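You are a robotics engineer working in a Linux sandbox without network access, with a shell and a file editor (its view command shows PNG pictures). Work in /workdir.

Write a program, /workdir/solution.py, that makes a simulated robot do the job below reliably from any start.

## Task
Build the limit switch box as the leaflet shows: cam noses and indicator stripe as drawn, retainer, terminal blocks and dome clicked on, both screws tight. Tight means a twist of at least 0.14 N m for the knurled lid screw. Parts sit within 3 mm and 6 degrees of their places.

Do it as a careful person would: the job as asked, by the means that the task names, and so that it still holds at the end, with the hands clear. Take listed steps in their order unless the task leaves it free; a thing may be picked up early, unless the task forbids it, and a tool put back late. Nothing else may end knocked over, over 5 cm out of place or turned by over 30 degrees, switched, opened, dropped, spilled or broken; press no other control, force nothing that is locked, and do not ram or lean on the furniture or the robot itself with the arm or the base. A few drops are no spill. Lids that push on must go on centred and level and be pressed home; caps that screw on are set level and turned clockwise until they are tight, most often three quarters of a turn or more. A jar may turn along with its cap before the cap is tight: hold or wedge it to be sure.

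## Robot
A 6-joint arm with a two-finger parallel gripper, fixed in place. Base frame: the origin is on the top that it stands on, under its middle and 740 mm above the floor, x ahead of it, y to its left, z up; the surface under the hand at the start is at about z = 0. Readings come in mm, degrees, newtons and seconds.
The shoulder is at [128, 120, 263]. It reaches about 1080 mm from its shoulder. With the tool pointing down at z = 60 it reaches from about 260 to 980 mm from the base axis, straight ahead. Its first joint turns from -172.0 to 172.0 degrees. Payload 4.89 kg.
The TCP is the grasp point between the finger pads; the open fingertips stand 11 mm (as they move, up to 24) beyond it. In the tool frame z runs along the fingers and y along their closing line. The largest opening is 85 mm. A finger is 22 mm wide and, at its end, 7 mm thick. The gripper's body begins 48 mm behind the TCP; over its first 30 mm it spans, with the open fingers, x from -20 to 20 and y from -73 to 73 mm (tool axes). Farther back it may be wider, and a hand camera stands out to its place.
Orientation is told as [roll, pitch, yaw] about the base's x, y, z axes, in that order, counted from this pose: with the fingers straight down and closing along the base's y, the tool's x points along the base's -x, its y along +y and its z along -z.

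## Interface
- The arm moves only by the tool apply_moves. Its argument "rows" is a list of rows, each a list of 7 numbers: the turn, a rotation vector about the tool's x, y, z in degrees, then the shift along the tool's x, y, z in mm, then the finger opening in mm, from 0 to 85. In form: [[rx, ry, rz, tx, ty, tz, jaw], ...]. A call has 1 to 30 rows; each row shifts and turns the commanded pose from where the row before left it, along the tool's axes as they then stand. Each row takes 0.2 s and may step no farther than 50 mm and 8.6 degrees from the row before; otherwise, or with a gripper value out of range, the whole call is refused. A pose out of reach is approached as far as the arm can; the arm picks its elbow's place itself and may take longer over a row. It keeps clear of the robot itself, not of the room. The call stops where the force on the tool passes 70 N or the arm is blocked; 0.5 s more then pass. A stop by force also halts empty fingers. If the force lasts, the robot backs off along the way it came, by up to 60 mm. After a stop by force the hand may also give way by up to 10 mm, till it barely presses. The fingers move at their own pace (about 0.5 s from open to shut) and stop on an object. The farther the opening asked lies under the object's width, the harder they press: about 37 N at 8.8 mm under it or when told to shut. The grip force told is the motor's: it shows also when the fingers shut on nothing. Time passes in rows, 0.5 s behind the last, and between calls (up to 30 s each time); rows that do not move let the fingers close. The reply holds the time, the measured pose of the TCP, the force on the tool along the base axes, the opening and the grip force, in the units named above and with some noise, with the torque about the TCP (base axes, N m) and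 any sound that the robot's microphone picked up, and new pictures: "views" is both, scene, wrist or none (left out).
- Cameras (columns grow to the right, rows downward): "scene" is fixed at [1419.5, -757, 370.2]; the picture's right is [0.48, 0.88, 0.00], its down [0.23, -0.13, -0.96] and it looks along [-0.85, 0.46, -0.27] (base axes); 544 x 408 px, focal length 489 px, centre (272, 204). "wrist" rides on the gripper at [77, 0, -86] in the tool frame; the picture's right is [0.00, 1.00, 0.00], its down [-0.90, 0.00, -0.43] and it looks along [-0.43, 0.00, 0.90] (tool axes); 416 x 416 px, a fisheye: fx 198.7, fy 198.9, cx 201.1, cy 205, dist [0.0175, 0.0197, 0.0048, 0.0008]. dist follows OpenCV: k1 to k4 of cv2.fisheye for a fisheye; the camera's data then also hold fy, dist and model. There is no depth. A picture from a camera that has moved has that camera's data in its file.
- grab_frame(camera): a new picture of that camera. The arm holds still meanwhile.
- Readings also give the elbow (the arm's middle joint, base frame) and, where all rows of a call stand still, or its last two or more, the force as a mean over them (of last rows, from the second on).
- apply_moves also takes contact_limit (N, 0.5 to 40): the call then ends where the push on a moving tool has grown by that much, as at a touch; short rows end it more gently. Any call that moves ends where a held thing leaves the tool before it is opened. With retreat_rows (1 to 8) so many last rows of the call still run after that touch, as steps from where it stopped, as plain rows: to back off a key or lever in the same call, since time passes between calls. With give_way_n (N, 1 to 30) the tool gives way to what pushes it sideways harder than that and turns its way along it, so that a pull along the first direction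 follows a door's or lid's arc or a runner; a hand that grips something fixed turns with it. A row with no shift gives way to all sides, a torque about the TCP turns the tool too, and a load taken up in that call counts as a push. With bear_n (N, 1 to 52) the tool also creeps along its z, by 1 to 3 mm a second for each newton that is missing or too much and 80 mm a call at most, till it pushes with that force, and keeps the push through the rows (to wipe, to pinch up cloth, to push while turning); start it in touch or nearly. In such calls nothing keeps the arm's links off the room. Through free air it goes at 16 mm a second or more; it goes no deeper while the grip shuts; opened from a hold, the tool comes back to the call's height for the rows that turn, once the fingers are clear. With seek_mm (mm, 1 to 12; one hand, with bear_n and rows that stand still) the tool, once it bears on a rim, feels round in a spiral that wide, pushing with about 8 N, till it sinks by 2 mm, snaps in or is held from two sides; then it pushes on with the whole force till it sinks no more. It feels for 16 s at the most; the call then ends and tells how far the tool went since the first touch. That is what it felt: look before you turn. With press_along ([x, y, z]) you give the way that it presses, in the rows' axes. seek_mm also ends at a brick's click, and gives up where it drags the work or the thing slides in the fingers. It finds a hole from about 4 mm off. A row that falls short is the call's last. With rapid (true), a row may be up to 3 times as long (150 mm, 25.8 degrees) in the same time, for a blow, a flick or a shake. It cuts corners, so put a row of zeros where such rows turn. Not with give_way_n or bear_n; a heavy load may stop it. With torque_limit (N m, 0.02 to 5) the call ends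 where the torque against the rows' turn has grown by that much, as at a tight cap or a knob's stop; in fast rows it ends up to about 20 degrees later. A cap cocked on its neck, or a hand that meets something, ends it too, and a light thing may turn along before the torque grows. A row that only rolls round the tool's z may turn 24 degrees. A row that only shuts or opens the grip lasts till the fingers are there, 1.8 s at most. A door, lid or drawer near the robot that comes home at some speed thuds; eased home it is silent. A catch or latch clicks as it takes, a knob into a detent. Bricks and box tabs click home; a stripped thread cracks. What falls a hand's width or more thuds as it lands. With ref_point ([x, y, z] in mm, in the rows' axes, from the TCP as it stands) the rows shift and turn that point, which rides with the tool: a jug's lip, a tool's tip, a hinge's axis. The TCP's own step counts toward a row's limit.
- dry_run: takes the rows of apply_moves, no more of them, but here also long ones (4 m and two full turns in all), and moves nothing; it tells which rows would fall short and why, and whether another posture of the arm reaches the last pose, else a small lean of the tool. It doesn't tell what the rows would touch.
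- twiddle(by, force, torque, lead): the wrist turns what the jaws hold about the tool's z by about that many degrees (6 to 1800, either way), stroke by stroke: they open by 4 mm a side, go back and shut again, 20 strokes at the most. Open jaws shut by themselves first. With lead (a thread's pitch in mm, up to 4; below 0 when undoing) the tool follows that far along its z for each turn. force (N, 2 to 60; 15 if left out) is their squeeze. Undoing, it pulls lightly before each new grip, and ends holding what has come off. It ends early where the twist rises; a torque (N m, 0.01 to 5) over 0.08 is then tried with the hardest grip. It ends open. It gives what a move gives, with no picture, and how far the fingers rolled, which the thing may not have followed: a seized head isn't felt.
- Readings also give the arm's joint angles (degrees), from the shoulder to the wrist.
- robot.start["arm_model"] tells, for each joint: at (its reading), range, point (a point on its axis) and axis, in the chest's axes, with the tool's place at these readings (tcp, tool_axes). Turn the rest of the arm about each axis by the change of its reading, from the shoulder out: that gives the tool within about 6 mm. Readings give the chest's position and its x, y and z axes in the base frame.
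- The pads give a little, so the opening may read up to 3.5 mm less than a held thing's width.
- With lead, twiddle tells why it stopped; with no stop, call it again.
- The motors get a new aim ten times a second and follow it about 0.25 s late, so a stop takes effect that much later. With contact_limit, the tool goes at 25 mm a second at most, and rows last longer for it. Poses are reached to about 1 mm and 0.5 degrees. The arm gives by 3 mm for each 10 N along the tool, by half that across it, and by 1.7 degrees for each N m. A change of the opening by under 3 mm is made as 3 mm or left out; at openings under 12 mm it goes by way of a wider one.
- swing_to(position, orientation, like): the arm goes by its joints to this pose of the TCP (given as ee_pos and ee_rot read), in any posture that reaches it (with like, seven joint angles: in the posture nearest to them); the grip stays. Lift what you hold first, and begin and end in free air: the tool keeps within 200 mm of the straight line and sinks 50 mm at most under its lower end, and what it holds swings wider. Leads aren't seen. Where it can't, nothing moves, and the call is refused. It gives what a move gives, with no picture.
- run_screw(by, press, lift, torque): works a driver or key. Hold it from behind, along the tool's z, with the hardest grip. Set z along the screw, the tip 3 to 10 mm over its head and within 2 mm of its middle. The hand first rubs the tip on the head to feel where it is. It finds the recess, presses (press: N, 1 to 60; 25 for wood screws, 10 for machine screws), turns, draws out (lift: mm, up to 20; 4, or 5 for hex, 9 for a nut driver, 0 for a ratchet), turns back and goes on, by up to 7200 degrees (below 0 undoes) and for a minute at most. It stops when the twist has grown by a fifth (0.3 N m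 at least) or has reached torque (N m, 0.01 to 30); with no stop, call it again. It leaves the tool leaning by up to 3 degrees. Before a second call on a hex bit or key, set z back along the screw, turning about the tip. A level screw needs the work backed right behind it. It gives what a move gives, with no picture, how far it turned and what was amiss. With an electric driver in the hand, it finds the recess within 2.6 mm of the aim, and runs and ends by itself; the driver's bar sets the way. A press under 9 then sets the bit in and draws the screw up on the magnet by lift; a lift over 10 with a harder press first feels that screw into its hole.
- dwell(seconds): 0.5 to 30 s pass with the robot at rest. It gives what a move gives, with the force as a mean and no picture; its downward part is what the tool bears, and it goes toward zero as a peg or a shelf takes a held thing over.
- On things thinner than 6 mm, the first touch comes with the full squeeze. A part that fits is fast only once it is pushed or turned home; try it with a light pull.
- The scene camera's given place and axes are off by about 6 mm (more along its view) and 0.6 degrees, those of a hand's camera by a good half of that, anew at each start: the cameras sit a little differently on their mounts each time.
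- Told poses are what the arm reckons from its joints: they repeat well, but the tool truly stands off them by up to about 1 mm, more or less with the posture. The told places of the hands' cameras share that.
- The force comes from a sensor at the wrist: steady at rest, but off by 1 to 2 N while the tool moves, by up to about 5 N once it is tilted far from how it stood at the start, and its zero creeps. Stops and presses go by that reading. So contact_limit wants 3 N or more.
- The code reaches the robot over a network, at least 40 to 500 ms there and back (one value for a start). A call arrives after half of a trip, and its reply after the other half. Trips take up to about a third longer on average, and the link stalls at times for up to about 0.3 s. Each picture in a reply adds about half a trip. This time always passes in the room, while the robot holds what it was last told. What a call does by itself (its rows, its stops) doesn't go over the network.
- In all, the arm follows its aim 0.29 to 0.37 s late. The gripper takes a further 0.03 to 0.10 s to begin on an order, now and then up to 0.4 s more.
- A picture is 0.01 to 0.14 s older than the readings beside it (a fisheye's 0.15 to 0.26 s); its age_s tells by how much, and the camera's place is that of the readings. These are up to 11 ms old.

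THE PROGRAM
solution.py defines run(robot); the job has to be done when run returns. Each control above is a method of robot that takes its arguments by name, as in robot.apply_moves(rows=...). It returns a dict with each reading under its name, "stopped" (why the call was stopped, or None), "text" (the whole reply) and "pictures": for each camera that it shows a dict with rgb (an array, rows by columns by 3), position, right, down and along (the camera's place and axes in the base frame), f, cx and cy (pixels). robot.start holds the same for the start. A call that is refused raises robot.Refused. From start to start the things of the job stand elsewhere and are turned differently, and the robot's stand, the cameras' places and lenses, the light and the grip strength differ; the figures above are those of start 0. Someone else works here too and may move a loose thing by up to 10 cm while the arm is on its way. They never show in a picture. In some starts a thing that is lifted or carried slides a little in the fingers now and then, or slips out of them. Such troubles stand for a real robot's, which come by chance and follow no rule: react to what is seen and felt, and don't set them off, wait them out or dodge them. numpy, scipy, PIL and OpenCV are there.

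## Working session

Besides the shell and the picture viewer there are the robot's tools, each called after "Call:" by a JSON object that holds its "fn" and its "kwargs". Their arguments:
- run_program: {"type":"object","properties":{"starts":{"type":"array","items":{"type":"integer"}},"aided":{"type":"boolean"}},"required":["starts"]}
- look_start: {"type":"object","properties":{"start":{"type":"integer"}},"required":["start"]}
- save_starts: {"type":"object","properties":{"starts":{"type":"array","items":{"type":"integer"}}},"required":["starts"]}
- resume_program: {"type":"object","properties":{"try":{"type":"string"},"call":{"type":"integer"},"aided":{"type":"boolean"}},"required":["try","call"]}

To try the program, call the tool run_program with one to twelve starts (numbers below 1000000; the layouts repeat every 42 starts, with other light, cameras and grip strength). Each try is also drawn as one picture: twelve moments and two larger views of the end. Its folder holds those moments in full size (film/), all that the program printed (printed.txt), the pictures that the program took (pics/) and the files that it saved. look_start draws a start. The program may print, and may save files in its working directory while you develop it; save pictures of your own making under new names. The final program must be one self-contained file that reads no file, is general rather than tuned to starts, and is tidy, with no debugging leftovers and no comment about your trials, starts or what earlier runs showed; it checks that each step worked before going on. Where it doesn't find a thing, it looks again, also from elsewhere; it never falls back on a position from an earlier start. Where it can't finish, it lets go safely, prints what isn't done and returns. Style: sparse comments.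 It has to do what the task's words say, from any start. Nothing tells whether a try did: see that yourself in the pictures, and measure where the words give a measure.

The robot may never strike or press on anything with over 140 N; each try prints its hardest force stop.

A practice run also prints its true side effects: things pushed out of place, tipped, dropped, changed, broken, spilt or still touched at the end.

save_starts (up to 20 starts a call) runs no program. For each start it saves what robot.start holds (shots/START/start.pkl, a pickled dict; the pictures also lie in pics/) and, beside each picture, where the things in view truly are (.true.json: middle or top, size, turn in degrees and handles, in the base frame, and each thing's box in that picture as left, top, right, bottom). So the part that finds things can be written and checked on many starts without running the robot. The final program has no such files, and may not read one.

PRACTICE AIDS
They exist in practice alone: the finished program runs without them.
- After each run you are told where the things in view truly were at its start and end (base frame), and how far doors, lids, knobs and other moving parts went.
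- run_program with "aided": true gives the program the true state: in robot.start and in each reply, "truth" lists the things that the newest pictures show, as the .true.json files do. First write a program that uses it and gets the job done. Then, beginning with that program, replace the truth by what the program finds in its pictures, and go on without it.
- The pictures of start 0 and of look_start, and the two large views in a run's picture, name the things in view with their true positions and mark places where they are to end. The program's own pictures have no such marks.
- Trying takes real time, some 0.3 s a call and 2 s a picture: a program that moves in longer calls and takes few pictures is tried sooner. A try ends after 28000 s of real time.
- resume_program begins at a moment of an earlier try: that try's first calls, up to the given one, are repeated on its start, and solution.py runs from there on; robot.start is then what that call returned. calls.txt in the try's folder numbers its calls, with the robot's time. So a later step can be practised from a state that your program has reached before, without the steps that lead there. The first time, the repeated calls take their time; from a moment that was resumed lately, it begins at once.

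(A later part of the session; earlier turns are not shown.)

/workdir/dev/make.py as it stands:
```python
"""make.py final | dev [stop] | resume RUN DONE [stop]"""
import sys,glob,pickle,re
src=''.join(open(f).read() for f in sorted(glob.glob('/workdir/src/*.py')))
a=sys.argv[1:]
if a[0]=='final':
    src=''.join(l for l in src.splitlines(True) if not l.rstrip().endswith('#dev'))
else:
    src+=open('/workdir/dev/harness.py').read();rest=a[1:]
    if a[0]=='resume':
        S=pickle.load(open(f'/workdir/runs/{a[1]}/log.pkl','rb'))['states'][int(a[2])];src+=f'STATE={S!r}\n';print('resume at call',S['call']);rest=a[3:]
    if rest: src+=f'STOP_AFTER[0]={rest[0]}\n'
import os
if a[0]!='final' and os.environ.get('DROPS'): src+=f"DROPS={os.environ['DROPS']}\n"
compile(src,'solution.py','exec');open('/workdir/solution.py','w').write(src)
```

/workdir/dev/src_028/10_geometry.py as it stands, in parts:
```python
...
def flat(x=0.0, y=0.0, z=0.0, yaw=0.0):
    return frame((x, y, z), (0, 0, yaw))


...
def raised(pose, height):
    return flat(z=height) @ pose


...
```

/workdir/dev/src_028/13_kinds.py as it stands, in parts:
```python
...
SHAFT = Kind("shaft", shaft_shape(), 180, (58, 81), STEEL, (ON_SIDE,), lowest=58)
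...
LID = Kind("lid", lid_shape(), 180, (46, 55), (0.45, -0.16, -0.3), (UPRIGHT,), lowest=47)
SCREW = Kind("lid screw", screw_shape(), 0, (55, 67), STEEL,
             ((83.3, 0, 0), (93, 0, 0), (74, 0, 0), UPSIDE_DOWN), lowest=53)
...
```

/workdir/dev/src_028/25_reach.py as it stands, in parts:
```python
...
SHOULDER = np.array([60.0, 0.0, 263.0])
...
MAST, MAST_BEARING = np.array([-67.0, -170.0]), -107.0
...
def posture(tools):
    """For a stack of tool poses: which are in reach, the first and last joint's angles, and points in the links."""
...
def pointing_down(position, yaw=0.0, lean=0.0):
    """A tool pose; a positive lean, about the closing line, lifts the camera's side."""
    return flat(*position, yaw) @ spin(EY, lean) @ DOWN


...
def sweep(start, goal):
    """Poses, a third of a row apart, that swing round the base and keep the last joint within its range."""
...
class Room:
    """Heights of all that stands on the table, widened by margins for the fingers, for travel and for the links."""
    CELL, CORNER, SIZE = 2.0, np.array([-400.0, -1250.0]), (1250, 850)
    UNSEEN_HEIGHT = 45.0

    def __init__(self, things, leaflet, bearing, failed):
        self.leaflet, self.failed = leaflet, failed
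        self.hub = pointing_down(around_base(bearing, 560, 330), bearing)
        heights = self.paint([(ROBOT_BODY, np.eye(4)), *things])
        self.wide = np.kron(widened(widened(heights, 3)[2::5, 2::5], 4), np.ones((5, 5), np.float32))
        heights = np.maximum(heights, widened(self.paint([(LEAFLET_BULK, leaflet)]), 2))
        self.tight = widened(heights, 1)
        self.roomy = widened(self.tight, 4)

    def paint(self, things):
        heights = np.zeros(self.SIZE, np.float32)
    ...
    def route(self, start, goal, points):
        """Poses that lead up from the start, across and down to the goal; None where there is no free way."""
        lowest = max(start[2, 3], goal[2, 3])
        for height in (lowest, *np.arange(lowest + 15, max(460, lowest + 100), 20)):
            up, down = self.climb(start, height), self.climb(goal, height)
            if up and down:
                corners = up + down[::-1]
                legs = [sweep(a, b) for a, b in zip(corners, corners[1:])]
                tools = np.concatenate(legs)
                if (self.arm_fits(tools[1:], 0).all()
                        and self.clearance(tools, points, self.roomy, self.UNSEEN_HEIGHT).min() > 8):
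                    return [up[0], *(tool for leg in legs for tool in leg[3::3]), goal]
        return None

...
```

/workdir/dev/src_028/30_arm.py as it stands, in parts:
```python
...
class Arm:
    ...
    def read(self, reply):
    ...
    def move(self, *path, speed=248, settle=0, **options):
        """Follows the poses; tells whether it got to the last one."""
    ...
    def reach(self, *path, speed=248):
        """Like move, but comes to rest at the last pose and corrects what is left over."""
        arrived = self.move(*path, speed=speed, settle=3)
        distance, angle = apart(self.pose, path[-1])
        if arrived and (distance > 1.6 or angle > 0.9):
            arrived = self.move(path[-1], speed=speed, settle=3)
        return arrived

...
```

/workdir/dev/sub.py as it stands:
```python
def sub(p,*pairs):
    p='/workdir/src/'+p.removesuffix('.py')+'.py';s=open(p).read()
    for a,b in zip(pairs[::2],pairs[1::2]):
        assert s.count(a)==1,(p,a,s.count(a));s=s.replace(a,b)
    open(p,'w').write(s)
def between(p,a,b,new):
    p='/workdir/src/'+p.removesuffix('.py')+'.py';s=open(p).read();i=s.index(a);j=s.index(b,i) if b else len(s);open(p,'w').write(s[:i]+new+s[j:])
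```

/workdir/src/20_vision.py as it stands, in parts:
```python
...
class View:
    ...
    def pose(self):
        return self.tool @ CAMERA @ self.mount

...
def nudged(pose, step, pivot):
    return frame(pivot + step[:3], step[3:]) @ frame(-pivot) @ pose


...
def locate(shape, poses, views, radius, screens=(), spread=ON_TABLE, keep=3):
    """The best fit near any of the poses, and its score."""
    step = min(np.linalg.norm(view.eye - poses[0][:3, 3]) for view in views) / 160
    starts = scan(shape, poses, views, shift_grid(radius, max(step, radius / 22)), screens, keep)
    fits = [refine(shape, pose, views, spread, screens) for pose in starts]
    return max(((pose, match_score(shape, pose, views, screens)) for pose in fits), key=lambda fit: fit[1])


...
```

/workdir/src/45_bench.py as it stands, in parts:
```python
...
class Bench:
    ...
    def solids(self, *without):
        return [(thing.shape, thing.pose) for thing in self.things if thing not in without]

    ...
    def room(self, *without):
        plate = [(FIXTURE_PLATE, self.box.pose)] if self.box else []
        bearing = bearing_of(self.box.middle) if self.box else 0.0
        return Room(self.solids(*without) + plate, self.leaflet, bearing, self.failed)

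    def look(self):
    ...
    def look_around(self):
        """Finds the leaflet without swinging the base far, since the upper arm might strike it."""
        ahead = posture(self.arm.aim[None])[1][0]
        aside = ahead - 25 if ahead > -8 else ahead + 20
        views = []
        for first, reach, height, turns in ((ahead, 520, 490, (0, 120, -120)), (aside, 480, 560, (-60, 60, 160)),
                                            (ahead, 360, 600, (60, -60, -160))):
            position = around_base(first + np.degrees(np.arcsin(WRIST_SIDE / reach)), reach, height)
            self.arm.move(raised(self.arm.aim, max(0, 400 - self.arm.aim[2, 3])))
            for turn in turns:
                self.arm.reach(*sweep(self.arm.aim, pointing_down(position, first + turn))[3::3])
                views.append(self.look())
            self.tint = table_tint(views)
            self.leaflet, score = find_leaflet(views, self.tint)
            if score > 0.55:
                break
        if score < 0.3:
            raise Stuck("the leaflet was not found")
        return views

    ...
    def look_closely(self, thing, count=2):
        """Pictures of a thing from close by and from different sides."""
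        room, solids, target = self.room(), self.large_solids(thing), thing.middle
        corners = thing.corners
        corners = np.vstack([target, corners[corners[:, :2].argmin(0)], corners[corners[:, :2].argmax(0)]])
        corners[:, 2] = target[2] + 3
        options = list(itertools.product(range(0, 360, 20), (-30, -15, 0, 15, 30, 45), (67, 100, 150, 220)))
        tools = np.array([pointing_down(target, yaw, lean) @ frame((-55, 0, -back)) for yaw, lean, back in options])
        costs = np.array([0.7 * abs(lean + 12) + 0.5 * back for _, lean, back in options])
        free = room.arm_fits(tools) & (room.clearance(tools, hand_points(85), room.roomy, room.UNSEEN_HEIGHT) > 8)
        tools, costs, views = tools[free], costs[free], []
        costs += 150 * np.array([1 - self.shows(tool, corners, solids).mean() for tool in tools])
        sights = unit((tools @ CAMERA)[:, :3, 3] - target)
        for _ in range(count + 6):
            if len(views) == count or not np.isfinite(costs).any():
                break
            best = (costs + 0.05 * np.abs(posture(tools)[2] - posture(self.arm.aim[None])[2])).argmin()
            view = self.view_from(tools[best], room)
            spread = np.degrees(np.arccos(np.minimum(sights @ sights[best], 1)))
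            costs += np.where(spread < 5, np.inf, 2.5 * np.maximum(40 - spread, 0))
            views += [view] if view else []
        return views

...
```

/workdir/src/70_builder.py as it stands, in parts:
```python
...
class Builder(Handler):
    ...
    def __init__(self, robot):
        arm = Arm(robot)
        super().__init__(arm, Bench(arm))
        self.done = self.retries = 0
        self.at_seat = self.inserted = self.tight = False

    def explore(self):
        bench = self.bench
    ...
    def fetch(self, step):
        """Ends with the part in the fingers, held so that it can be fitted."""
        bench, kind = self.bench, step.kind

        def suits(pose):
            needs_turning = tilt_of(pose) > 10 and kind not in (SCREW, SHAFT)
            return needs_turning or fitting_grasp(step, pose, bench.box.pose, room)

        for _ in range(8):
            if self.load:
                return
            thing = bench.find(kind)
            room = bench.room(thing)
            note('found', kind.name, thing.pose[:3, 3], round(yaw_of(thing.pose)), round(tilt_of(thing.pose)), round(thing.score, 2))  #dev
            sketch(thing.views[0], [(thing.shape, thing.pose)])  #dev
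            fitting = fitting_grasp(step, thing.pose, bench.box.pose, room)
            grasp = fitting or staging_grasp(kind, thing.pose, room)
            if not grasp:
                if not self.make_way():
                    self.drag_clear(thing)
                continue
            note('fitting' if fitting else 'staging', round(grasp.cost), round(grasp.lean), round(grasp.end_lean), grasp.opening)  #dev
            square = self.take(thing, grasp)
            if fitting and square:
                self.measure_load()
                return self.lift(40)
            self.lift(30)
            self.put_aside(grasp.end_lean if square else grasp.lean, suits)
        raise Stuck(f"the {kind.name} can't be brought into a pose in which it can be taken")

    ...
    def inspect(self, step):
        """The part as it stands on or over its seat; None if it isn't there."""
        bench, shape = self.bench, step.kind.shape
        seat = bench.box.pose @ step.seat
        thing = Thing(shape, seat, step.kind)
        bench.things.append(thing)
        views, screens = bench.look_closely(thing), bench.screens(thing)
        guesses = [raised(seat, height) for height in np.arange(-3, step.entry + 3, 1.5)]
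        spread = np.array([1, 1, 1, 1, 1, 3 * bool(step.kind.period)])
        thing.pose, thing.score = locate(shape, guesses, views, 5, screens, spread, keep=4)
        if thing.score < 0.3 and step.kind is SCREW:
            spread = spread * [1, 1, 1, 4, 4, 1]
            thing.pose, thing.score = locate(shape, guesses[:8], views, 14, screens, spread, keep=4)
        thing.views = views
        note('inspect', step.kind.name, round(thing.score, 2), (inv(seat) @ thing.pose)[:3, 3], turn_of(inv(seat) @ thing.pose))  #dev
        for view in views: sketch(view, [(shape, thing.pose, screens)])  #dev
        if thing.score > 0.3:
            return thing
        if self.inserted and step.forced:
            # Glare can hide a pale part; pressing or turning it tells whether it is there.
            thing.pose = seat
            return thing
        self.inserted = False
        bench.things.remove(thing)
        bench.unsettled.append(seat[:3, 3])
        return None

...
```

```bash
cd /workdir && cat > /tmp/e1.py <<'EOF'
exec(open('/workdir/dev/sub.py').read())
sub('45_bench',
'''        ahead = posture(self.arm.aim[None])[1][0]
        aside = ahead - 25 if ahead > -8 else ahead + 20
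        views = []
''',
'''        arm, views = self.arm, []
        start = posture(arm.aim[None])[1][0]
        ahead = max(start, MAST_BEARING + 12)
        aside = ahead - 25 if ahead > -8 else ahead + 20
        arm.move(raised(arm.aim, max(0, 400 - arm.aim[2, 3])))
        arm.move(*sweep(arm.aim, nudged(arm.aim, np.r_[0, 0, 0, 0, 0, ahead - start], SHOULDER))[3::3])
''',
'''            self.arm.move(raised(self.arm.aim, max(0, 400 - self.arm.aim[2, 3])))
            for turn in turns:
                self.arm.reach(*sweep(self.arm.aim, pointing_down(position, first + turn))[3::3])
''',
'''            for turn in turns:
                arm.reach(*sweep(arm.aim, pointing_down(position, first + turn))[3::3])
''',
'''        return Room(self.solids(*without) + plate, self.leaflet, bearing, self.failed)
''',
'''        tall_ones_known = {LID, SHAFT} <= {thing.kind for thing in self.things}
        return Room(self.solids(*without) + plate, self.leaflet, bearing, self.failed, 56 if tall_ones_known else 130)
''',
'room.UNSEEN_HEIGHT','room.unseen_height')
sub('25_reach',
'''    UNSEEN_HEIGHT = 45.0

    def __init__(self, things, leaflet, bearing, failed):
        self.leaflet, self.failed = leaflet, failed
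''',
'''
    def __init__(self, things, leaflet, bearing, failed, unseen_height):
        self.leaflet, self.failed, self.unseen_height = leaflet, failed, unseen_height
''',
'self.UNSEEN_HEIGHT','self.unseen_height')
EOF
python3 /tmp/e1.py; grep -n "UNSEEN\|Room(" src/*.py dev/*.py | grep -v src_028; cat src/50_grasp.py; cat dev/t_plan.py
```

```text
src/45_bench.py:75:        return Room(self.solids(*without) + plate, self.leaflet, bearing, self.failed, 56 if tall_ones_known else 130)
dev/e4.py:10:    return Room([(HOUSING,H),(SHAFT.shape,H@flat(z=11.5)),(STAND,H@flat(165,115)),*extra],LEAF@flat(30))


# ---------------------------------------------------------------- grasps

LEANS = (-44.0, 58.0)


@dataclasses.dataclass(eq=False)
class Grasp:
    """A pose of the hand on a part, and the pose that the part takes as the pads square it up."""
    tool: np.ndarray
    part: np.ndarray
    width: float
    cost: float = 0.0
    lean: float = 0.0
    end_lean: float = 0.0
    opening: float = 0.0

    @property
    def held(self):
        return inv(self.tool) @ self.part

    @property
    def end_tilt(self):
        return tilt_of(pointing_down(EZ, 0, self.end_lean) @ self.held)

    def dearer(self, cost):
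        self.cost += cost
        return self


def between_pads(kind, pose, tool, tip=0.0):
    """From where to where, along the closing line, the part lies between pads that end at this depth."""
    skin = carry(inv(tool) @ pose, kind.shape.skin)
    across = skin[(np.abs(skin[:, 0]) < PAD_HALF_WIDTH + 0.5) & (skin[:, 2] < tip + 0.3), 1]
    return np.array([across.min(), across.max()]) if len(across) else np.zeros(2)


def upright_grasp(kind, pose, yaw, height):
    """Fingers straight down, their tips at this height of the part."""
    tool = pointing_down(carry(pose, EZ * height), yaw)
    width = np.ptp(between_pads(kind, pose, tool))
    return Grasp(raised(tool, finger_tip(width)), pose, width)


def leaning_grasp(kind, pose, yaw, lean, end_lean, core, aside=0.0, higher=0.0):
    """Covers most of the core, with the pads off the table both at this lean and at the one it ends with."""
    axes = pointing_down(pose[:3, 3], yaw, lean)
    local = inv(axes) @ pose
    corners, core = carry(local, kind.shape.points), carry(local, core)
    places = core[:, 0].mean() + (np.array([aside]) if aside else np.arange(-10.0, 11.0))
    tips = np.full(len(places), core[:, 2].max() + 5)
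    for angle in np.radians([lean, end_lean]):
        up = np.array([np.sin(angle), 0, -np.cos(angle)])
        floor = (corners @ up).min() + higher + (kind.lowest if local[:3, 2] @ up > 0.99 else 1.5)
        tips = np.minimum(tips, (places * up[0] - PAD_HALF_WIDTH * abs(up[0]) - floor) / np.cos(angle))
    inside = np.minimum(PAD_HALF_WIDTH - np.abs(core[:, 0] - places[:, None]), tips[:, None] - core[:, 2])
    cover = np.clip(inside / 3 + 0.2, 0, 1).mean(1) - 0.003 * np.abs(places - core[:, 0].mean())
    best = cover.argmax()
    tool = axes @ frame((places[best], 0, tips[best]))
    sides = between_pads(kind, pose, tool)
    width = np.ptp(sides)
    cost = 60 * (1 - cover[best]) if cover[best] > 0.2 and 0 < width < 76 else np.inf
    cost += (lean ** 2 + end_lean ** 2) / 120 + 0.1 * max(0, -lean) + 2 * abs(aside) + 3 * higher
    return Grasp(tool @ frame((0, sides.mean(), -finger_tip(width))), pose, width, cost, lean, end_lean)


def square_yaws(kind, pose):
    """The yaws of the hand at which the pads meet the part squarely."""
    if kind.pinched:
        lines = [pose[:3, "xyz".index(axis)] for axis in kind.pinched]
    elif abs(pose[2, 2]) > 0.9:
        return np.arange(0, 360, 15)
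    else:
        lines = [np.cross(pose[:3, 2], EZ)] + [pose[:3, 2]] * (kind not in (SCREW, SHAFT))
    return [np.degrees(np.arctan2(-x, y)) + flip for x, y, z in lines if abs(z) < 0.5 for flip in (0, 180)]


def squared_up(kind, pose, slants):
    """Yaws of the hand, each with its slant to the part and the pose into which the pads turn the part."""
    slants = (0,) if abs(pose[2, 2]) > 0.9 and not kind.pinched else slants
    for square, slant in itertools.product(square_yaws(kind, pose), slants):
        yield square + slant, abs(slant), nudged(pose, np.r_[0, 0, 0, 0, 0, slant], carry(pose, kind.core.mean(0)))


def turning_grasps(kind, pose):
    """Grasps by which a lying part can be turned upright, or an upturned one at least on its side."""
    for yaw, slant, squared in squared_up(kind, pose, (0,) if kind in (SCREW, SHAFT) else (0, 12, -12)):
        x, y, z = pointing_down(EZ, yaw)[:3, :3].T @ squared[:3, 2]
        needed = np.degrees(np.arctan2(x, -z))
        if abs(y) < 0.25 and abs(needed) > 15:
            for lean, turn in itertools.product(range(-40, 57, 8), (needed, needed - 360 * np.sign(needed))):
                end_lean = np.clip(lean + turn, *LEANS)
                if abs(end_lean - lean) >= min(abs(turn) - 10, 88):
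                    yield leaning_grasp(kind, squared, yaw, lean, end_lean, kind.core).dearer(0.9 * slant)


def carrying_grasps(kind, pose, cramped):
    """Grasps by which the part can be carried as it lies; for a cramped spot also ones at its edge."""
    shifts = list(itertools.product((0, 5, -5, 9, -9), (0, 3, 6))) if cramped else [(0, 0)]
    leans = (0, -16, 16, 32) if cramped else range(-40, 57, 8)
    yaws = squared_up(kind, pose, (0, 12, -12, 25, -25, 38, -38))
    for (yaw, slant, squared), lean, shift in itertools.product(yaws, leans, shifts):
        yield leaning_grasp(kind, squared, yaw, lean, lean, kind.core, *shift).dearer(0.9 * slant)
    if cramped and kind is SCREW:
        for square, lean, shift in itertools.product(square_yaws(kind, pose), leans, shifts):
            yield leaning_grasp(kind, pose, square, lean, lean, kind.core - 33 * EZ, *shift)


def face_grasps(pose):
    """Grasps that pinch the head of a lying screw between its two faces, just over the shank."""
    head, (x, y, z) = carry(pose, SCREW.core.mean(0)), pose[:3, 2]
    level = nudged(pose, np.r_[0, 0, 0, unit(np.array([-y, x, 0])) * np.degrees(np.arcsin(z))], head)
    width = np.ptp(SCREW.held)
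    for flip, lean in itertools.product((0, 180), (0, -15, 15, -28, 28)):
        tool = pointing_down(head + EZ * (3.5 + max(0, -14 * z)), np.degrees(np.arctan2(-x, y)) + flip, lean)
        yield Grasp(tool @ frame((0, 0, -finger_tip(width))), level, width, 45 + abs(lean), lean, lean)


def fits_in(room, kind, pose, grasp, reserve=1.0):
    """Opens the grasp as wide as the neighbours let it and adds the cost of a tight spot; False if it has no room."""
    under_table = max(0, -carry(pose, kind.shape.points)[:, 2].min())
    tools = np.array([raised(grasp.tool, height) for height in (under_table, 20, 40)])
    if not (room.is_untried(grasp.tool) and room.arm_fits(tools, reserve).all()):
        return False
    span = min(2 * np.abs(between_pads(kind, pose, grasp.tool, finger_tip(grasp.width))).max(), grasp.width + 22)
    for extra, cost in ((14, 0), (9, 10), (5, 25)):
        grasp.opening = min(85, round(span + extra))
        points = np.vstack([hand_points(grasp.opening), hand_points(round(grasp.width))])
        body = points[points[:, 2] < -30]
        if room.clearance(tools[:1], points, room.tight) > 0.3 and room.clearance(tools[:1], body, room.tight) > 6:
            grasp.cost += cost + 15 * (room.clearance(tools[:1], points, room.roomy)[0] < 0)
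            return room.route(room.hub, tools[-1], points) is not None
    return False


def cheapest(grasps, possible):
    """The cheapest grasp that passes a check which may add to its cost."""
    best = None
    for grasp in sorted(grasps, key=lambda grasp: grasp.cost):
        if grasp.cost >= (best.cost if best else np.inf):
            break
        if possible(grasp) and (not best or grasp.cost < best.cost):
            best = grasp
    return best


def seat_for(step, box, held, room, reserve=1.0):
    """The part's seat, turned within its symmetry so that the hand has room there; None if it has none."""
    seat, period = box @ step.seat, step.kind.period
    turns = wrap(np.array(step.hands) - yaw_of(step.seat @ inv(held) @ DOWN))
    if period:
        turns = (turns - wrap(turns, period))[np.abs(wrap(turns, period)) < 16]
    seats = np.array([seat @ flat(yaw=turn) for turn in turns]).reshape(-1, 4, 4)
    tools = seats @ inv(held)
    if not len(tools):
        return None
    free = room.arm_fits(tools, reserve) & room.arm_fits(flat(z=step.entry + 10) @ tools, reserve)
    costs = np.abs(posture(tools)[2])
    if tilt_of(tools[0] @ DOWN) > 15:
        points = hand_points(30)
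        spare = room.clearance(tools, points[points[:, 2] < -15], room.tight)
        free &= spare > 3 + 3 * reserve
        costs -= 10 * np.minimum(spare, 25)
    return seats[np.where(free, costs, np.inf).argmin()] if free.any() else None


def fitting_grasp(step, pose, box, room):
    """A grasp by which the part can be taken from where it lies and fitted without putting it down."""
    kind = step.kind
    if tilt_of(pose) < 10:
        yaws = square_yaws(kind, pose)
        grasps = [upright_grasp(kind, pose, yaw, step.tips) for yaw in yaws]
        for grasp, last in zip(grasps, posture(np.array([grasp.tool for grasp in grasps]))[2]):
            grasp.cost = 0.05 * abs(last)
    else:
        grasps = [grasp for grasp in (turning_grasps(kind, pose) if kind in (SCREW, SHAFT) else ())
                  if grasp.end_lean < 0 and grasp.end_tilt < 2]

    def possible(grasp):
        return seat_for(step, box, grasp.held, room) is not None and fits_in(room, kind, pose, grasp)

    return cheapest(grasps, possible)


def staging_grasp(kind, pose, room):
    """A grasp by which the part can be put where, or turned so that, it is easier to take."""
    for cramped, reserve in ((False, 1), (False, 0.4), (True, 0.4), (False, 0.1)):
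        grasps = list(carrying_grasps(kind, pose, cramped))
        if (kind not in (SCREW, SHAFT) or tilt_of(pose) > 135) and not cramped:
            grasps += turning_grasps(kind, pose)
        elif kind is SCREW and tilt_of(pose) < 135:
            grasps += face_grasps(pose)
        grasps = [grasp.dearer(grasp.end_tilt + 150 * (grasp.end_tilt > 15)) for grasp in grasps]
        best = cheapest(grasps, lambda grasp: fits_in(room, kind, pose, grasp, reserve))
        if best:
            return best
    return None


def dragging(kind, pose, room):
    """From where to where the closed fingertips can draw a part away from its neighbours; None if they can't."""
    corners = carry(pose, kind.shape.points)
    top = corners[corners[:, 2] > corners[:, 2].max() - 1].mean(0)
    distances = np.minimum(room.distances(corners[:, 2].min() + 6), 25)
    shifts, shares = shift_grid(36, 9), np.array([0.3, 0.6, 1])[:, None, None]
    gains = [room.height(distances, corners + shift * shares).mean() for shift in shifts]
    points = hand_points(0)
    for shift in shifts[np.argsort(gains)[::-1][:6]]:
        for lean, yaw in itertools.product((0, -15, 15, 30), range(0, 360, 20)):
            tip = top + EZ * PAD_HALF_WIDTH * abs(np.sin(np.radians(lean)))
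            start = pointing_down(tip, yaw, lean) @ frame((0, 0, -finger_tip(0)))
            tools = np.array([start, frame(shift / 2) @ start, frame(shift) @ start, raised(start, 40)])
            if (room.arm_fits(tools, 0.4).all() and room.clearance(tools, points, room.tight).min() > 1
                    and room.is_untried(start) and room.route(room.hub, tools[-1], points)):
                return start, shift
    return None


def free_spots(kind, hand, held, lean, opening, room, places):
    """Poses of the hand that set the part down at one of these places, those farthest from all else first."""
    gaps = [room.height(room.distances(level), places) for level in (1, 32)]
    size = np.linalg.norm(kind.shape.points[:, :2] - kind.shape.middle[:2], axis=1).max()
    radius = np.linalg.norm((places - SHOULDER)[:, :2], axis=1)
    costs = (2 * np.maximum(0, 65 + size - gaps[0]) + np.maximum(0, 130 + size - gaps[1])
             + np.maximum(0, np.abs(radius - 600) - 130) + 0.1 * np.linalg.norm(places - hand[:3, 3], axis=1))
    costs[gaps[0] < size + 22] = np.inf
    points = hand_points(opening)
    for place in places[np.argsort(costs)[:min(60, np.isfinite(costs).sum())]]:
        tools = []
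        for yaw in range(0, 360, 20):
            tool = pointing_down((0, 0, 0), yaw, lean)
            corners = carry(tool @ held, kind.shape.points)
            tools.append(placed(tool, place - np.r_[corners.mean(0)[:2], corners[:, 2].min()]))
        tools = np.array(tools)
        spare = room.clearance(tools, points[points[:, 2] < -30], room.roomy)
        free = room.arm_fits(tools) & room.arm_fits(flat(z=40) @ tools) & (spare > 8)
        turns = np.abs(posture(tools)[2] - posture(hand[None])[2])
        yield from filter(room.is_untried, tools[free][np.argsort((turns - 10 * np.minimum(spare, 25))[free])[:6]])
"""t_plan.py SEED layouts...: plans whole builds offline; a seed over 0 jitters the things and moves one by up to 10 cm"""
exec(open('/workdir/dev/lib.py').read());exec(open('/workdir/dev/world.py').read())
seed=int(sys.argv[1])
for s in map(int,sys.argv[2:]):
    t0=time.time();b=world(s);out=[];rng=np.random.default_rng(seed*100+s)
    if seed:
        b.leaflet=b.leaflet@flat(*rng.normal(0,3,2),0,rng.normal(0,.4))
        loose=[t for t in b.things if not t.fixed and t.kind is not SHAFT]
        for t in loose: t.pose=frame([*rng.normal(0,1,2),rng.uniform(-1.5,1)])@t.pose
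        for t in rng.choice(loose,2,replace=False):
            for _ in range(50):
                a=rng.uniform(0,7);P=frame([*(rng.uniform(30,100)*np.array([np.cos(a),np.sin(a)])),0])@nudged(t.pose,np.r_[0,0,0,0,0,rng.uniform(-30,30)],t.middle)
                r=b.room(t);c=carry(P,t.shape.skin)
                if r.height(r.distances(1),c).min()>12 and np.linalg.norm((c-SHOULDER)[:,:2],axis=1).max()<1030 and foot_gap(b.leaflet,c)>12 and carry(inv(b.leaflet),c)[:,1].max()<60 and c[:,0].min()>60: t.pose=P;break
    home=b.leaflet;off=(0,0,0)
    def make_way(m=26):
        global off
        way=leaflet_way(home,off,b.box.pose,b.things,m)
        if way: off=way[-1];b.leaflet=slid(home,*off);out.append(f'way{off}'.replace(' ',''))
        return bool(way)
    make_way();make_way()
    b.mark_places()
    for step in STEPS:
        th=next((t for t in b.things if t.kind is step.kind and not t.fixed),None)
        if th is None: continue
        for rnd in range(6):
            room=b.room(th);g=fitting_grasp(step,th.pose,b.box.pose,room);rho=th.middle[:2].round()
            h=g or staging_grasp(th.kind,th.pose,room)
            if h is None:
                if make_way(): continue
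                d=dragging(th.kind,th.pose,room)
                if d: th.pose=frame(d[1])@th.pose;out.append(f'drag {th.kind.name}');continue
                if make_way(45): continue
                if any(off) and rnd<2: off=(0,0,0);b.leaflet=home;out.append('back');continue
                if len(sys.argv)==3:
                    exec(open('/workdir/dev/why.py').read());print(collections.Counter(why(room,th.kind,th.pose,g,.1) for g in carrying_grasps(th.kind,th.pose,0) if np.isfinite(g.cost)),b.leaflet[:2,3],yaw_of(b.leaflet));Image.fromarray(plan_pic(b,room,th.middle,400,[carry(th.pose,th.shape.skin)])).save(f'/tmp/pl{s}.png');print([(round(foot_gap(b.leaflet,t.corners)),t.middle[:2].round().tolist()) for t in b.things if foot_gap(b.leaflet,t.corners)<70])
                out.append(f'NONE {th.kind.name} {rho}');break
            if room.route(raised(pointing_down(b.box.pose[:3,3]),200),raised(h.tool,40),hand_points(h.opening)) is None: out.append(f'NOWAY {th.kind.name} {rho}')
            if g:
                end=seat_for(step,b.box.pose,g.held,room)@inv(g.held)
                if room.route(raised(g.tool,40),raised(end,step.entry+8),hand_points(g.opening)) is None: out.append(f'NOROUTE {th.kind.name}')
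                if rnd>2: out.append(f'{th.kind.name[:8]} x{rnd}')
                break
            T=list(itertools.islice(free_spots(th.kind,h.tool,h.held,h.end_lean,h.opening,room,b.places),150))
            suits=lambda p: (th.kind is not SCREW and tilt_of(p)>10) or fitting_grasp(step,p,b.box.pose,room)
            sp=next((t for t in itertools.chain((t for t in T if suits(t@h.held)),T) if room.route(raised(h.tool,30),raised(t,32),hand_points(h.opening)) is not None),None)
            if sp is None: out.append(f'NOSPOT {th.kind.name} {rho} {len(T)}');break
            th.pose=sp@h.held
            if tilt_of(th.pose)<15: th.pose=flat(*th.pose[:2,3],0,yaw_of(th.pose))
        else: out.append(f'LOOP {th.kind.name}')
        th.pose=b.box.pose@step.seat;th.fixed=True
    if any(not o.startswith('way') for o in out): print(seed,s,f'{time.time()-t0:.0f}s',' | '.join(out),flush=True)
```

```bash
cd /workdir && cat > /tmp/e2.py <<'EOF'
exec(open('/workdir/dev/sub.py').read())
sub('70_builder',
'''        if thing.score < 0.3 and step.kind is SCREW:
            spread = spread * [1, 1, 1, 4, 4, 1]
            thing.pose, thing.score = locate(shape, guesses[:8], views, 14, screens, spread, keep=4)
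''',
'''        if thing.score < 0.3 and step.kind in (SCREW, LID):
            askew = [guess @ flat(yaw=yaw) for guess in guesses[:22:3] for yaw in range(-12, 13, 4)]
            guesses = askew if step.kind is LID else guesses[:8]
            thing.pose, thing.score = locate(shape, guesses, views, 14, screens, spread * [1, 1, 1, 4, 4, 1], keep=4)
''',
'''        if thing.score > 0.3:
            return thing
''',
'''        if thing.score > 0.3 and (thing.pose[2, 3] > seat[2, 3] - 3 or step.kind is SHAFT):
            return thing
''',
'''            self.at_seat = self.inserted
            try:
''',
'''            self.at_seat = self.inserted or bool(thing and not self.bench.failed)
            try:
''')
EOF
python3 /tmp/e2.py; python3 dev/make.py dev; for s in 0; do python3 dev/t_plan.py 0 $(seq 0 2 41) > /tmp/tp0.txt & python3 dev/t_plan.py 0 $(seq 1 2 41) > /tmp/tp1.txt; wait; done; cat /tmp/tp0.txt /tmp/tp1.txt
```

```text
(no output)
```

```bash
cd /workdir && for r in runs/02[0-9]_*; do n=$(grep -c "MISHAP.*\(left the\|sunk\|slid\)" $r/trace.txt 2>/dev/null); [ "$n" != "0" ] && [ -n "$n" ] && echo "$r: $(grep "MISHAP.*\(left the\|sunk\|slid\)" $r/trace.txt | sed 's/# //; s/MISHAP the//; s/ the fingers//' | tr '\n' ';')"; done; ls -d runs/02[0-9]_* | wc -l
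```

```text
runs/020_start10: 510  lid screw has left;
runs/021_start43: 291  microswitch has slid in;498  lid screw has left;
runs/021_start44: 579  lid screw has left;
runs/021_start46: 368  blue terminal block has slid in;
runs/021_start55: 749  lid screw has slid in;
runs/023_start57: 518  lid screw has slid in;
runs/023_start83: 243  microswitch has slid in;260  microswitch has slid in;
runs/023_start88: 608  lid screw has slid in;
runs/025_start139: 96  shaft has sunk in;547  lid screw has slid in;
runs/025_start45: 187  microswitch has slid in;547  lid screw has left;
runs/025_start51: 264  microswitch has slid in;645  indicator drum has slid in;
runs/025_start53: 538  lid screw has slid in;
runs/025_start54: 352  retainer has slid in;
runs/025_start58: 267  microswitch has slid in;284  microswitch has slid in;301  microswitch has slid in;
runs/025_start59: 97  bush has slid in;277  microswitch has slid in;
runs/025_start60: 241  microswitch has slid in;521  grey terminal block has slid in;569  lid has slid in;622  lid screw has left;
runs/026_start67: 520  lid screw has slid in;
runs/026_start71: 238  microswitch has slid in;
runs/027_start106: 686  dome has slid in;
runs/027_start111: 564  lid screw has slid in;
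runs/027_start112: 536  lid has slid in;
runs/027_start74: 569  lid screw has slid in;
runs/027_start82: 276  microswitch has slid in;
runs/028_start70: 560  lid has slid in;
runs/029_start200: 607  lid screw has left;624  lid screw has slid in;642  lid screw has slid in;
runs/029_start203: 277  microswitch has slid in;
runs/029_start205: 498  lid has slid in;584  lid screw has sunk in;
runs/029_start206: 575  lid screw has slid in;
runs/029_start207: 455  yellow terminal block has slid in;
runs/029_start210: 241  microswitch has left;
runs/029_start211: 436  yellow terminal block has slid in;
75
```

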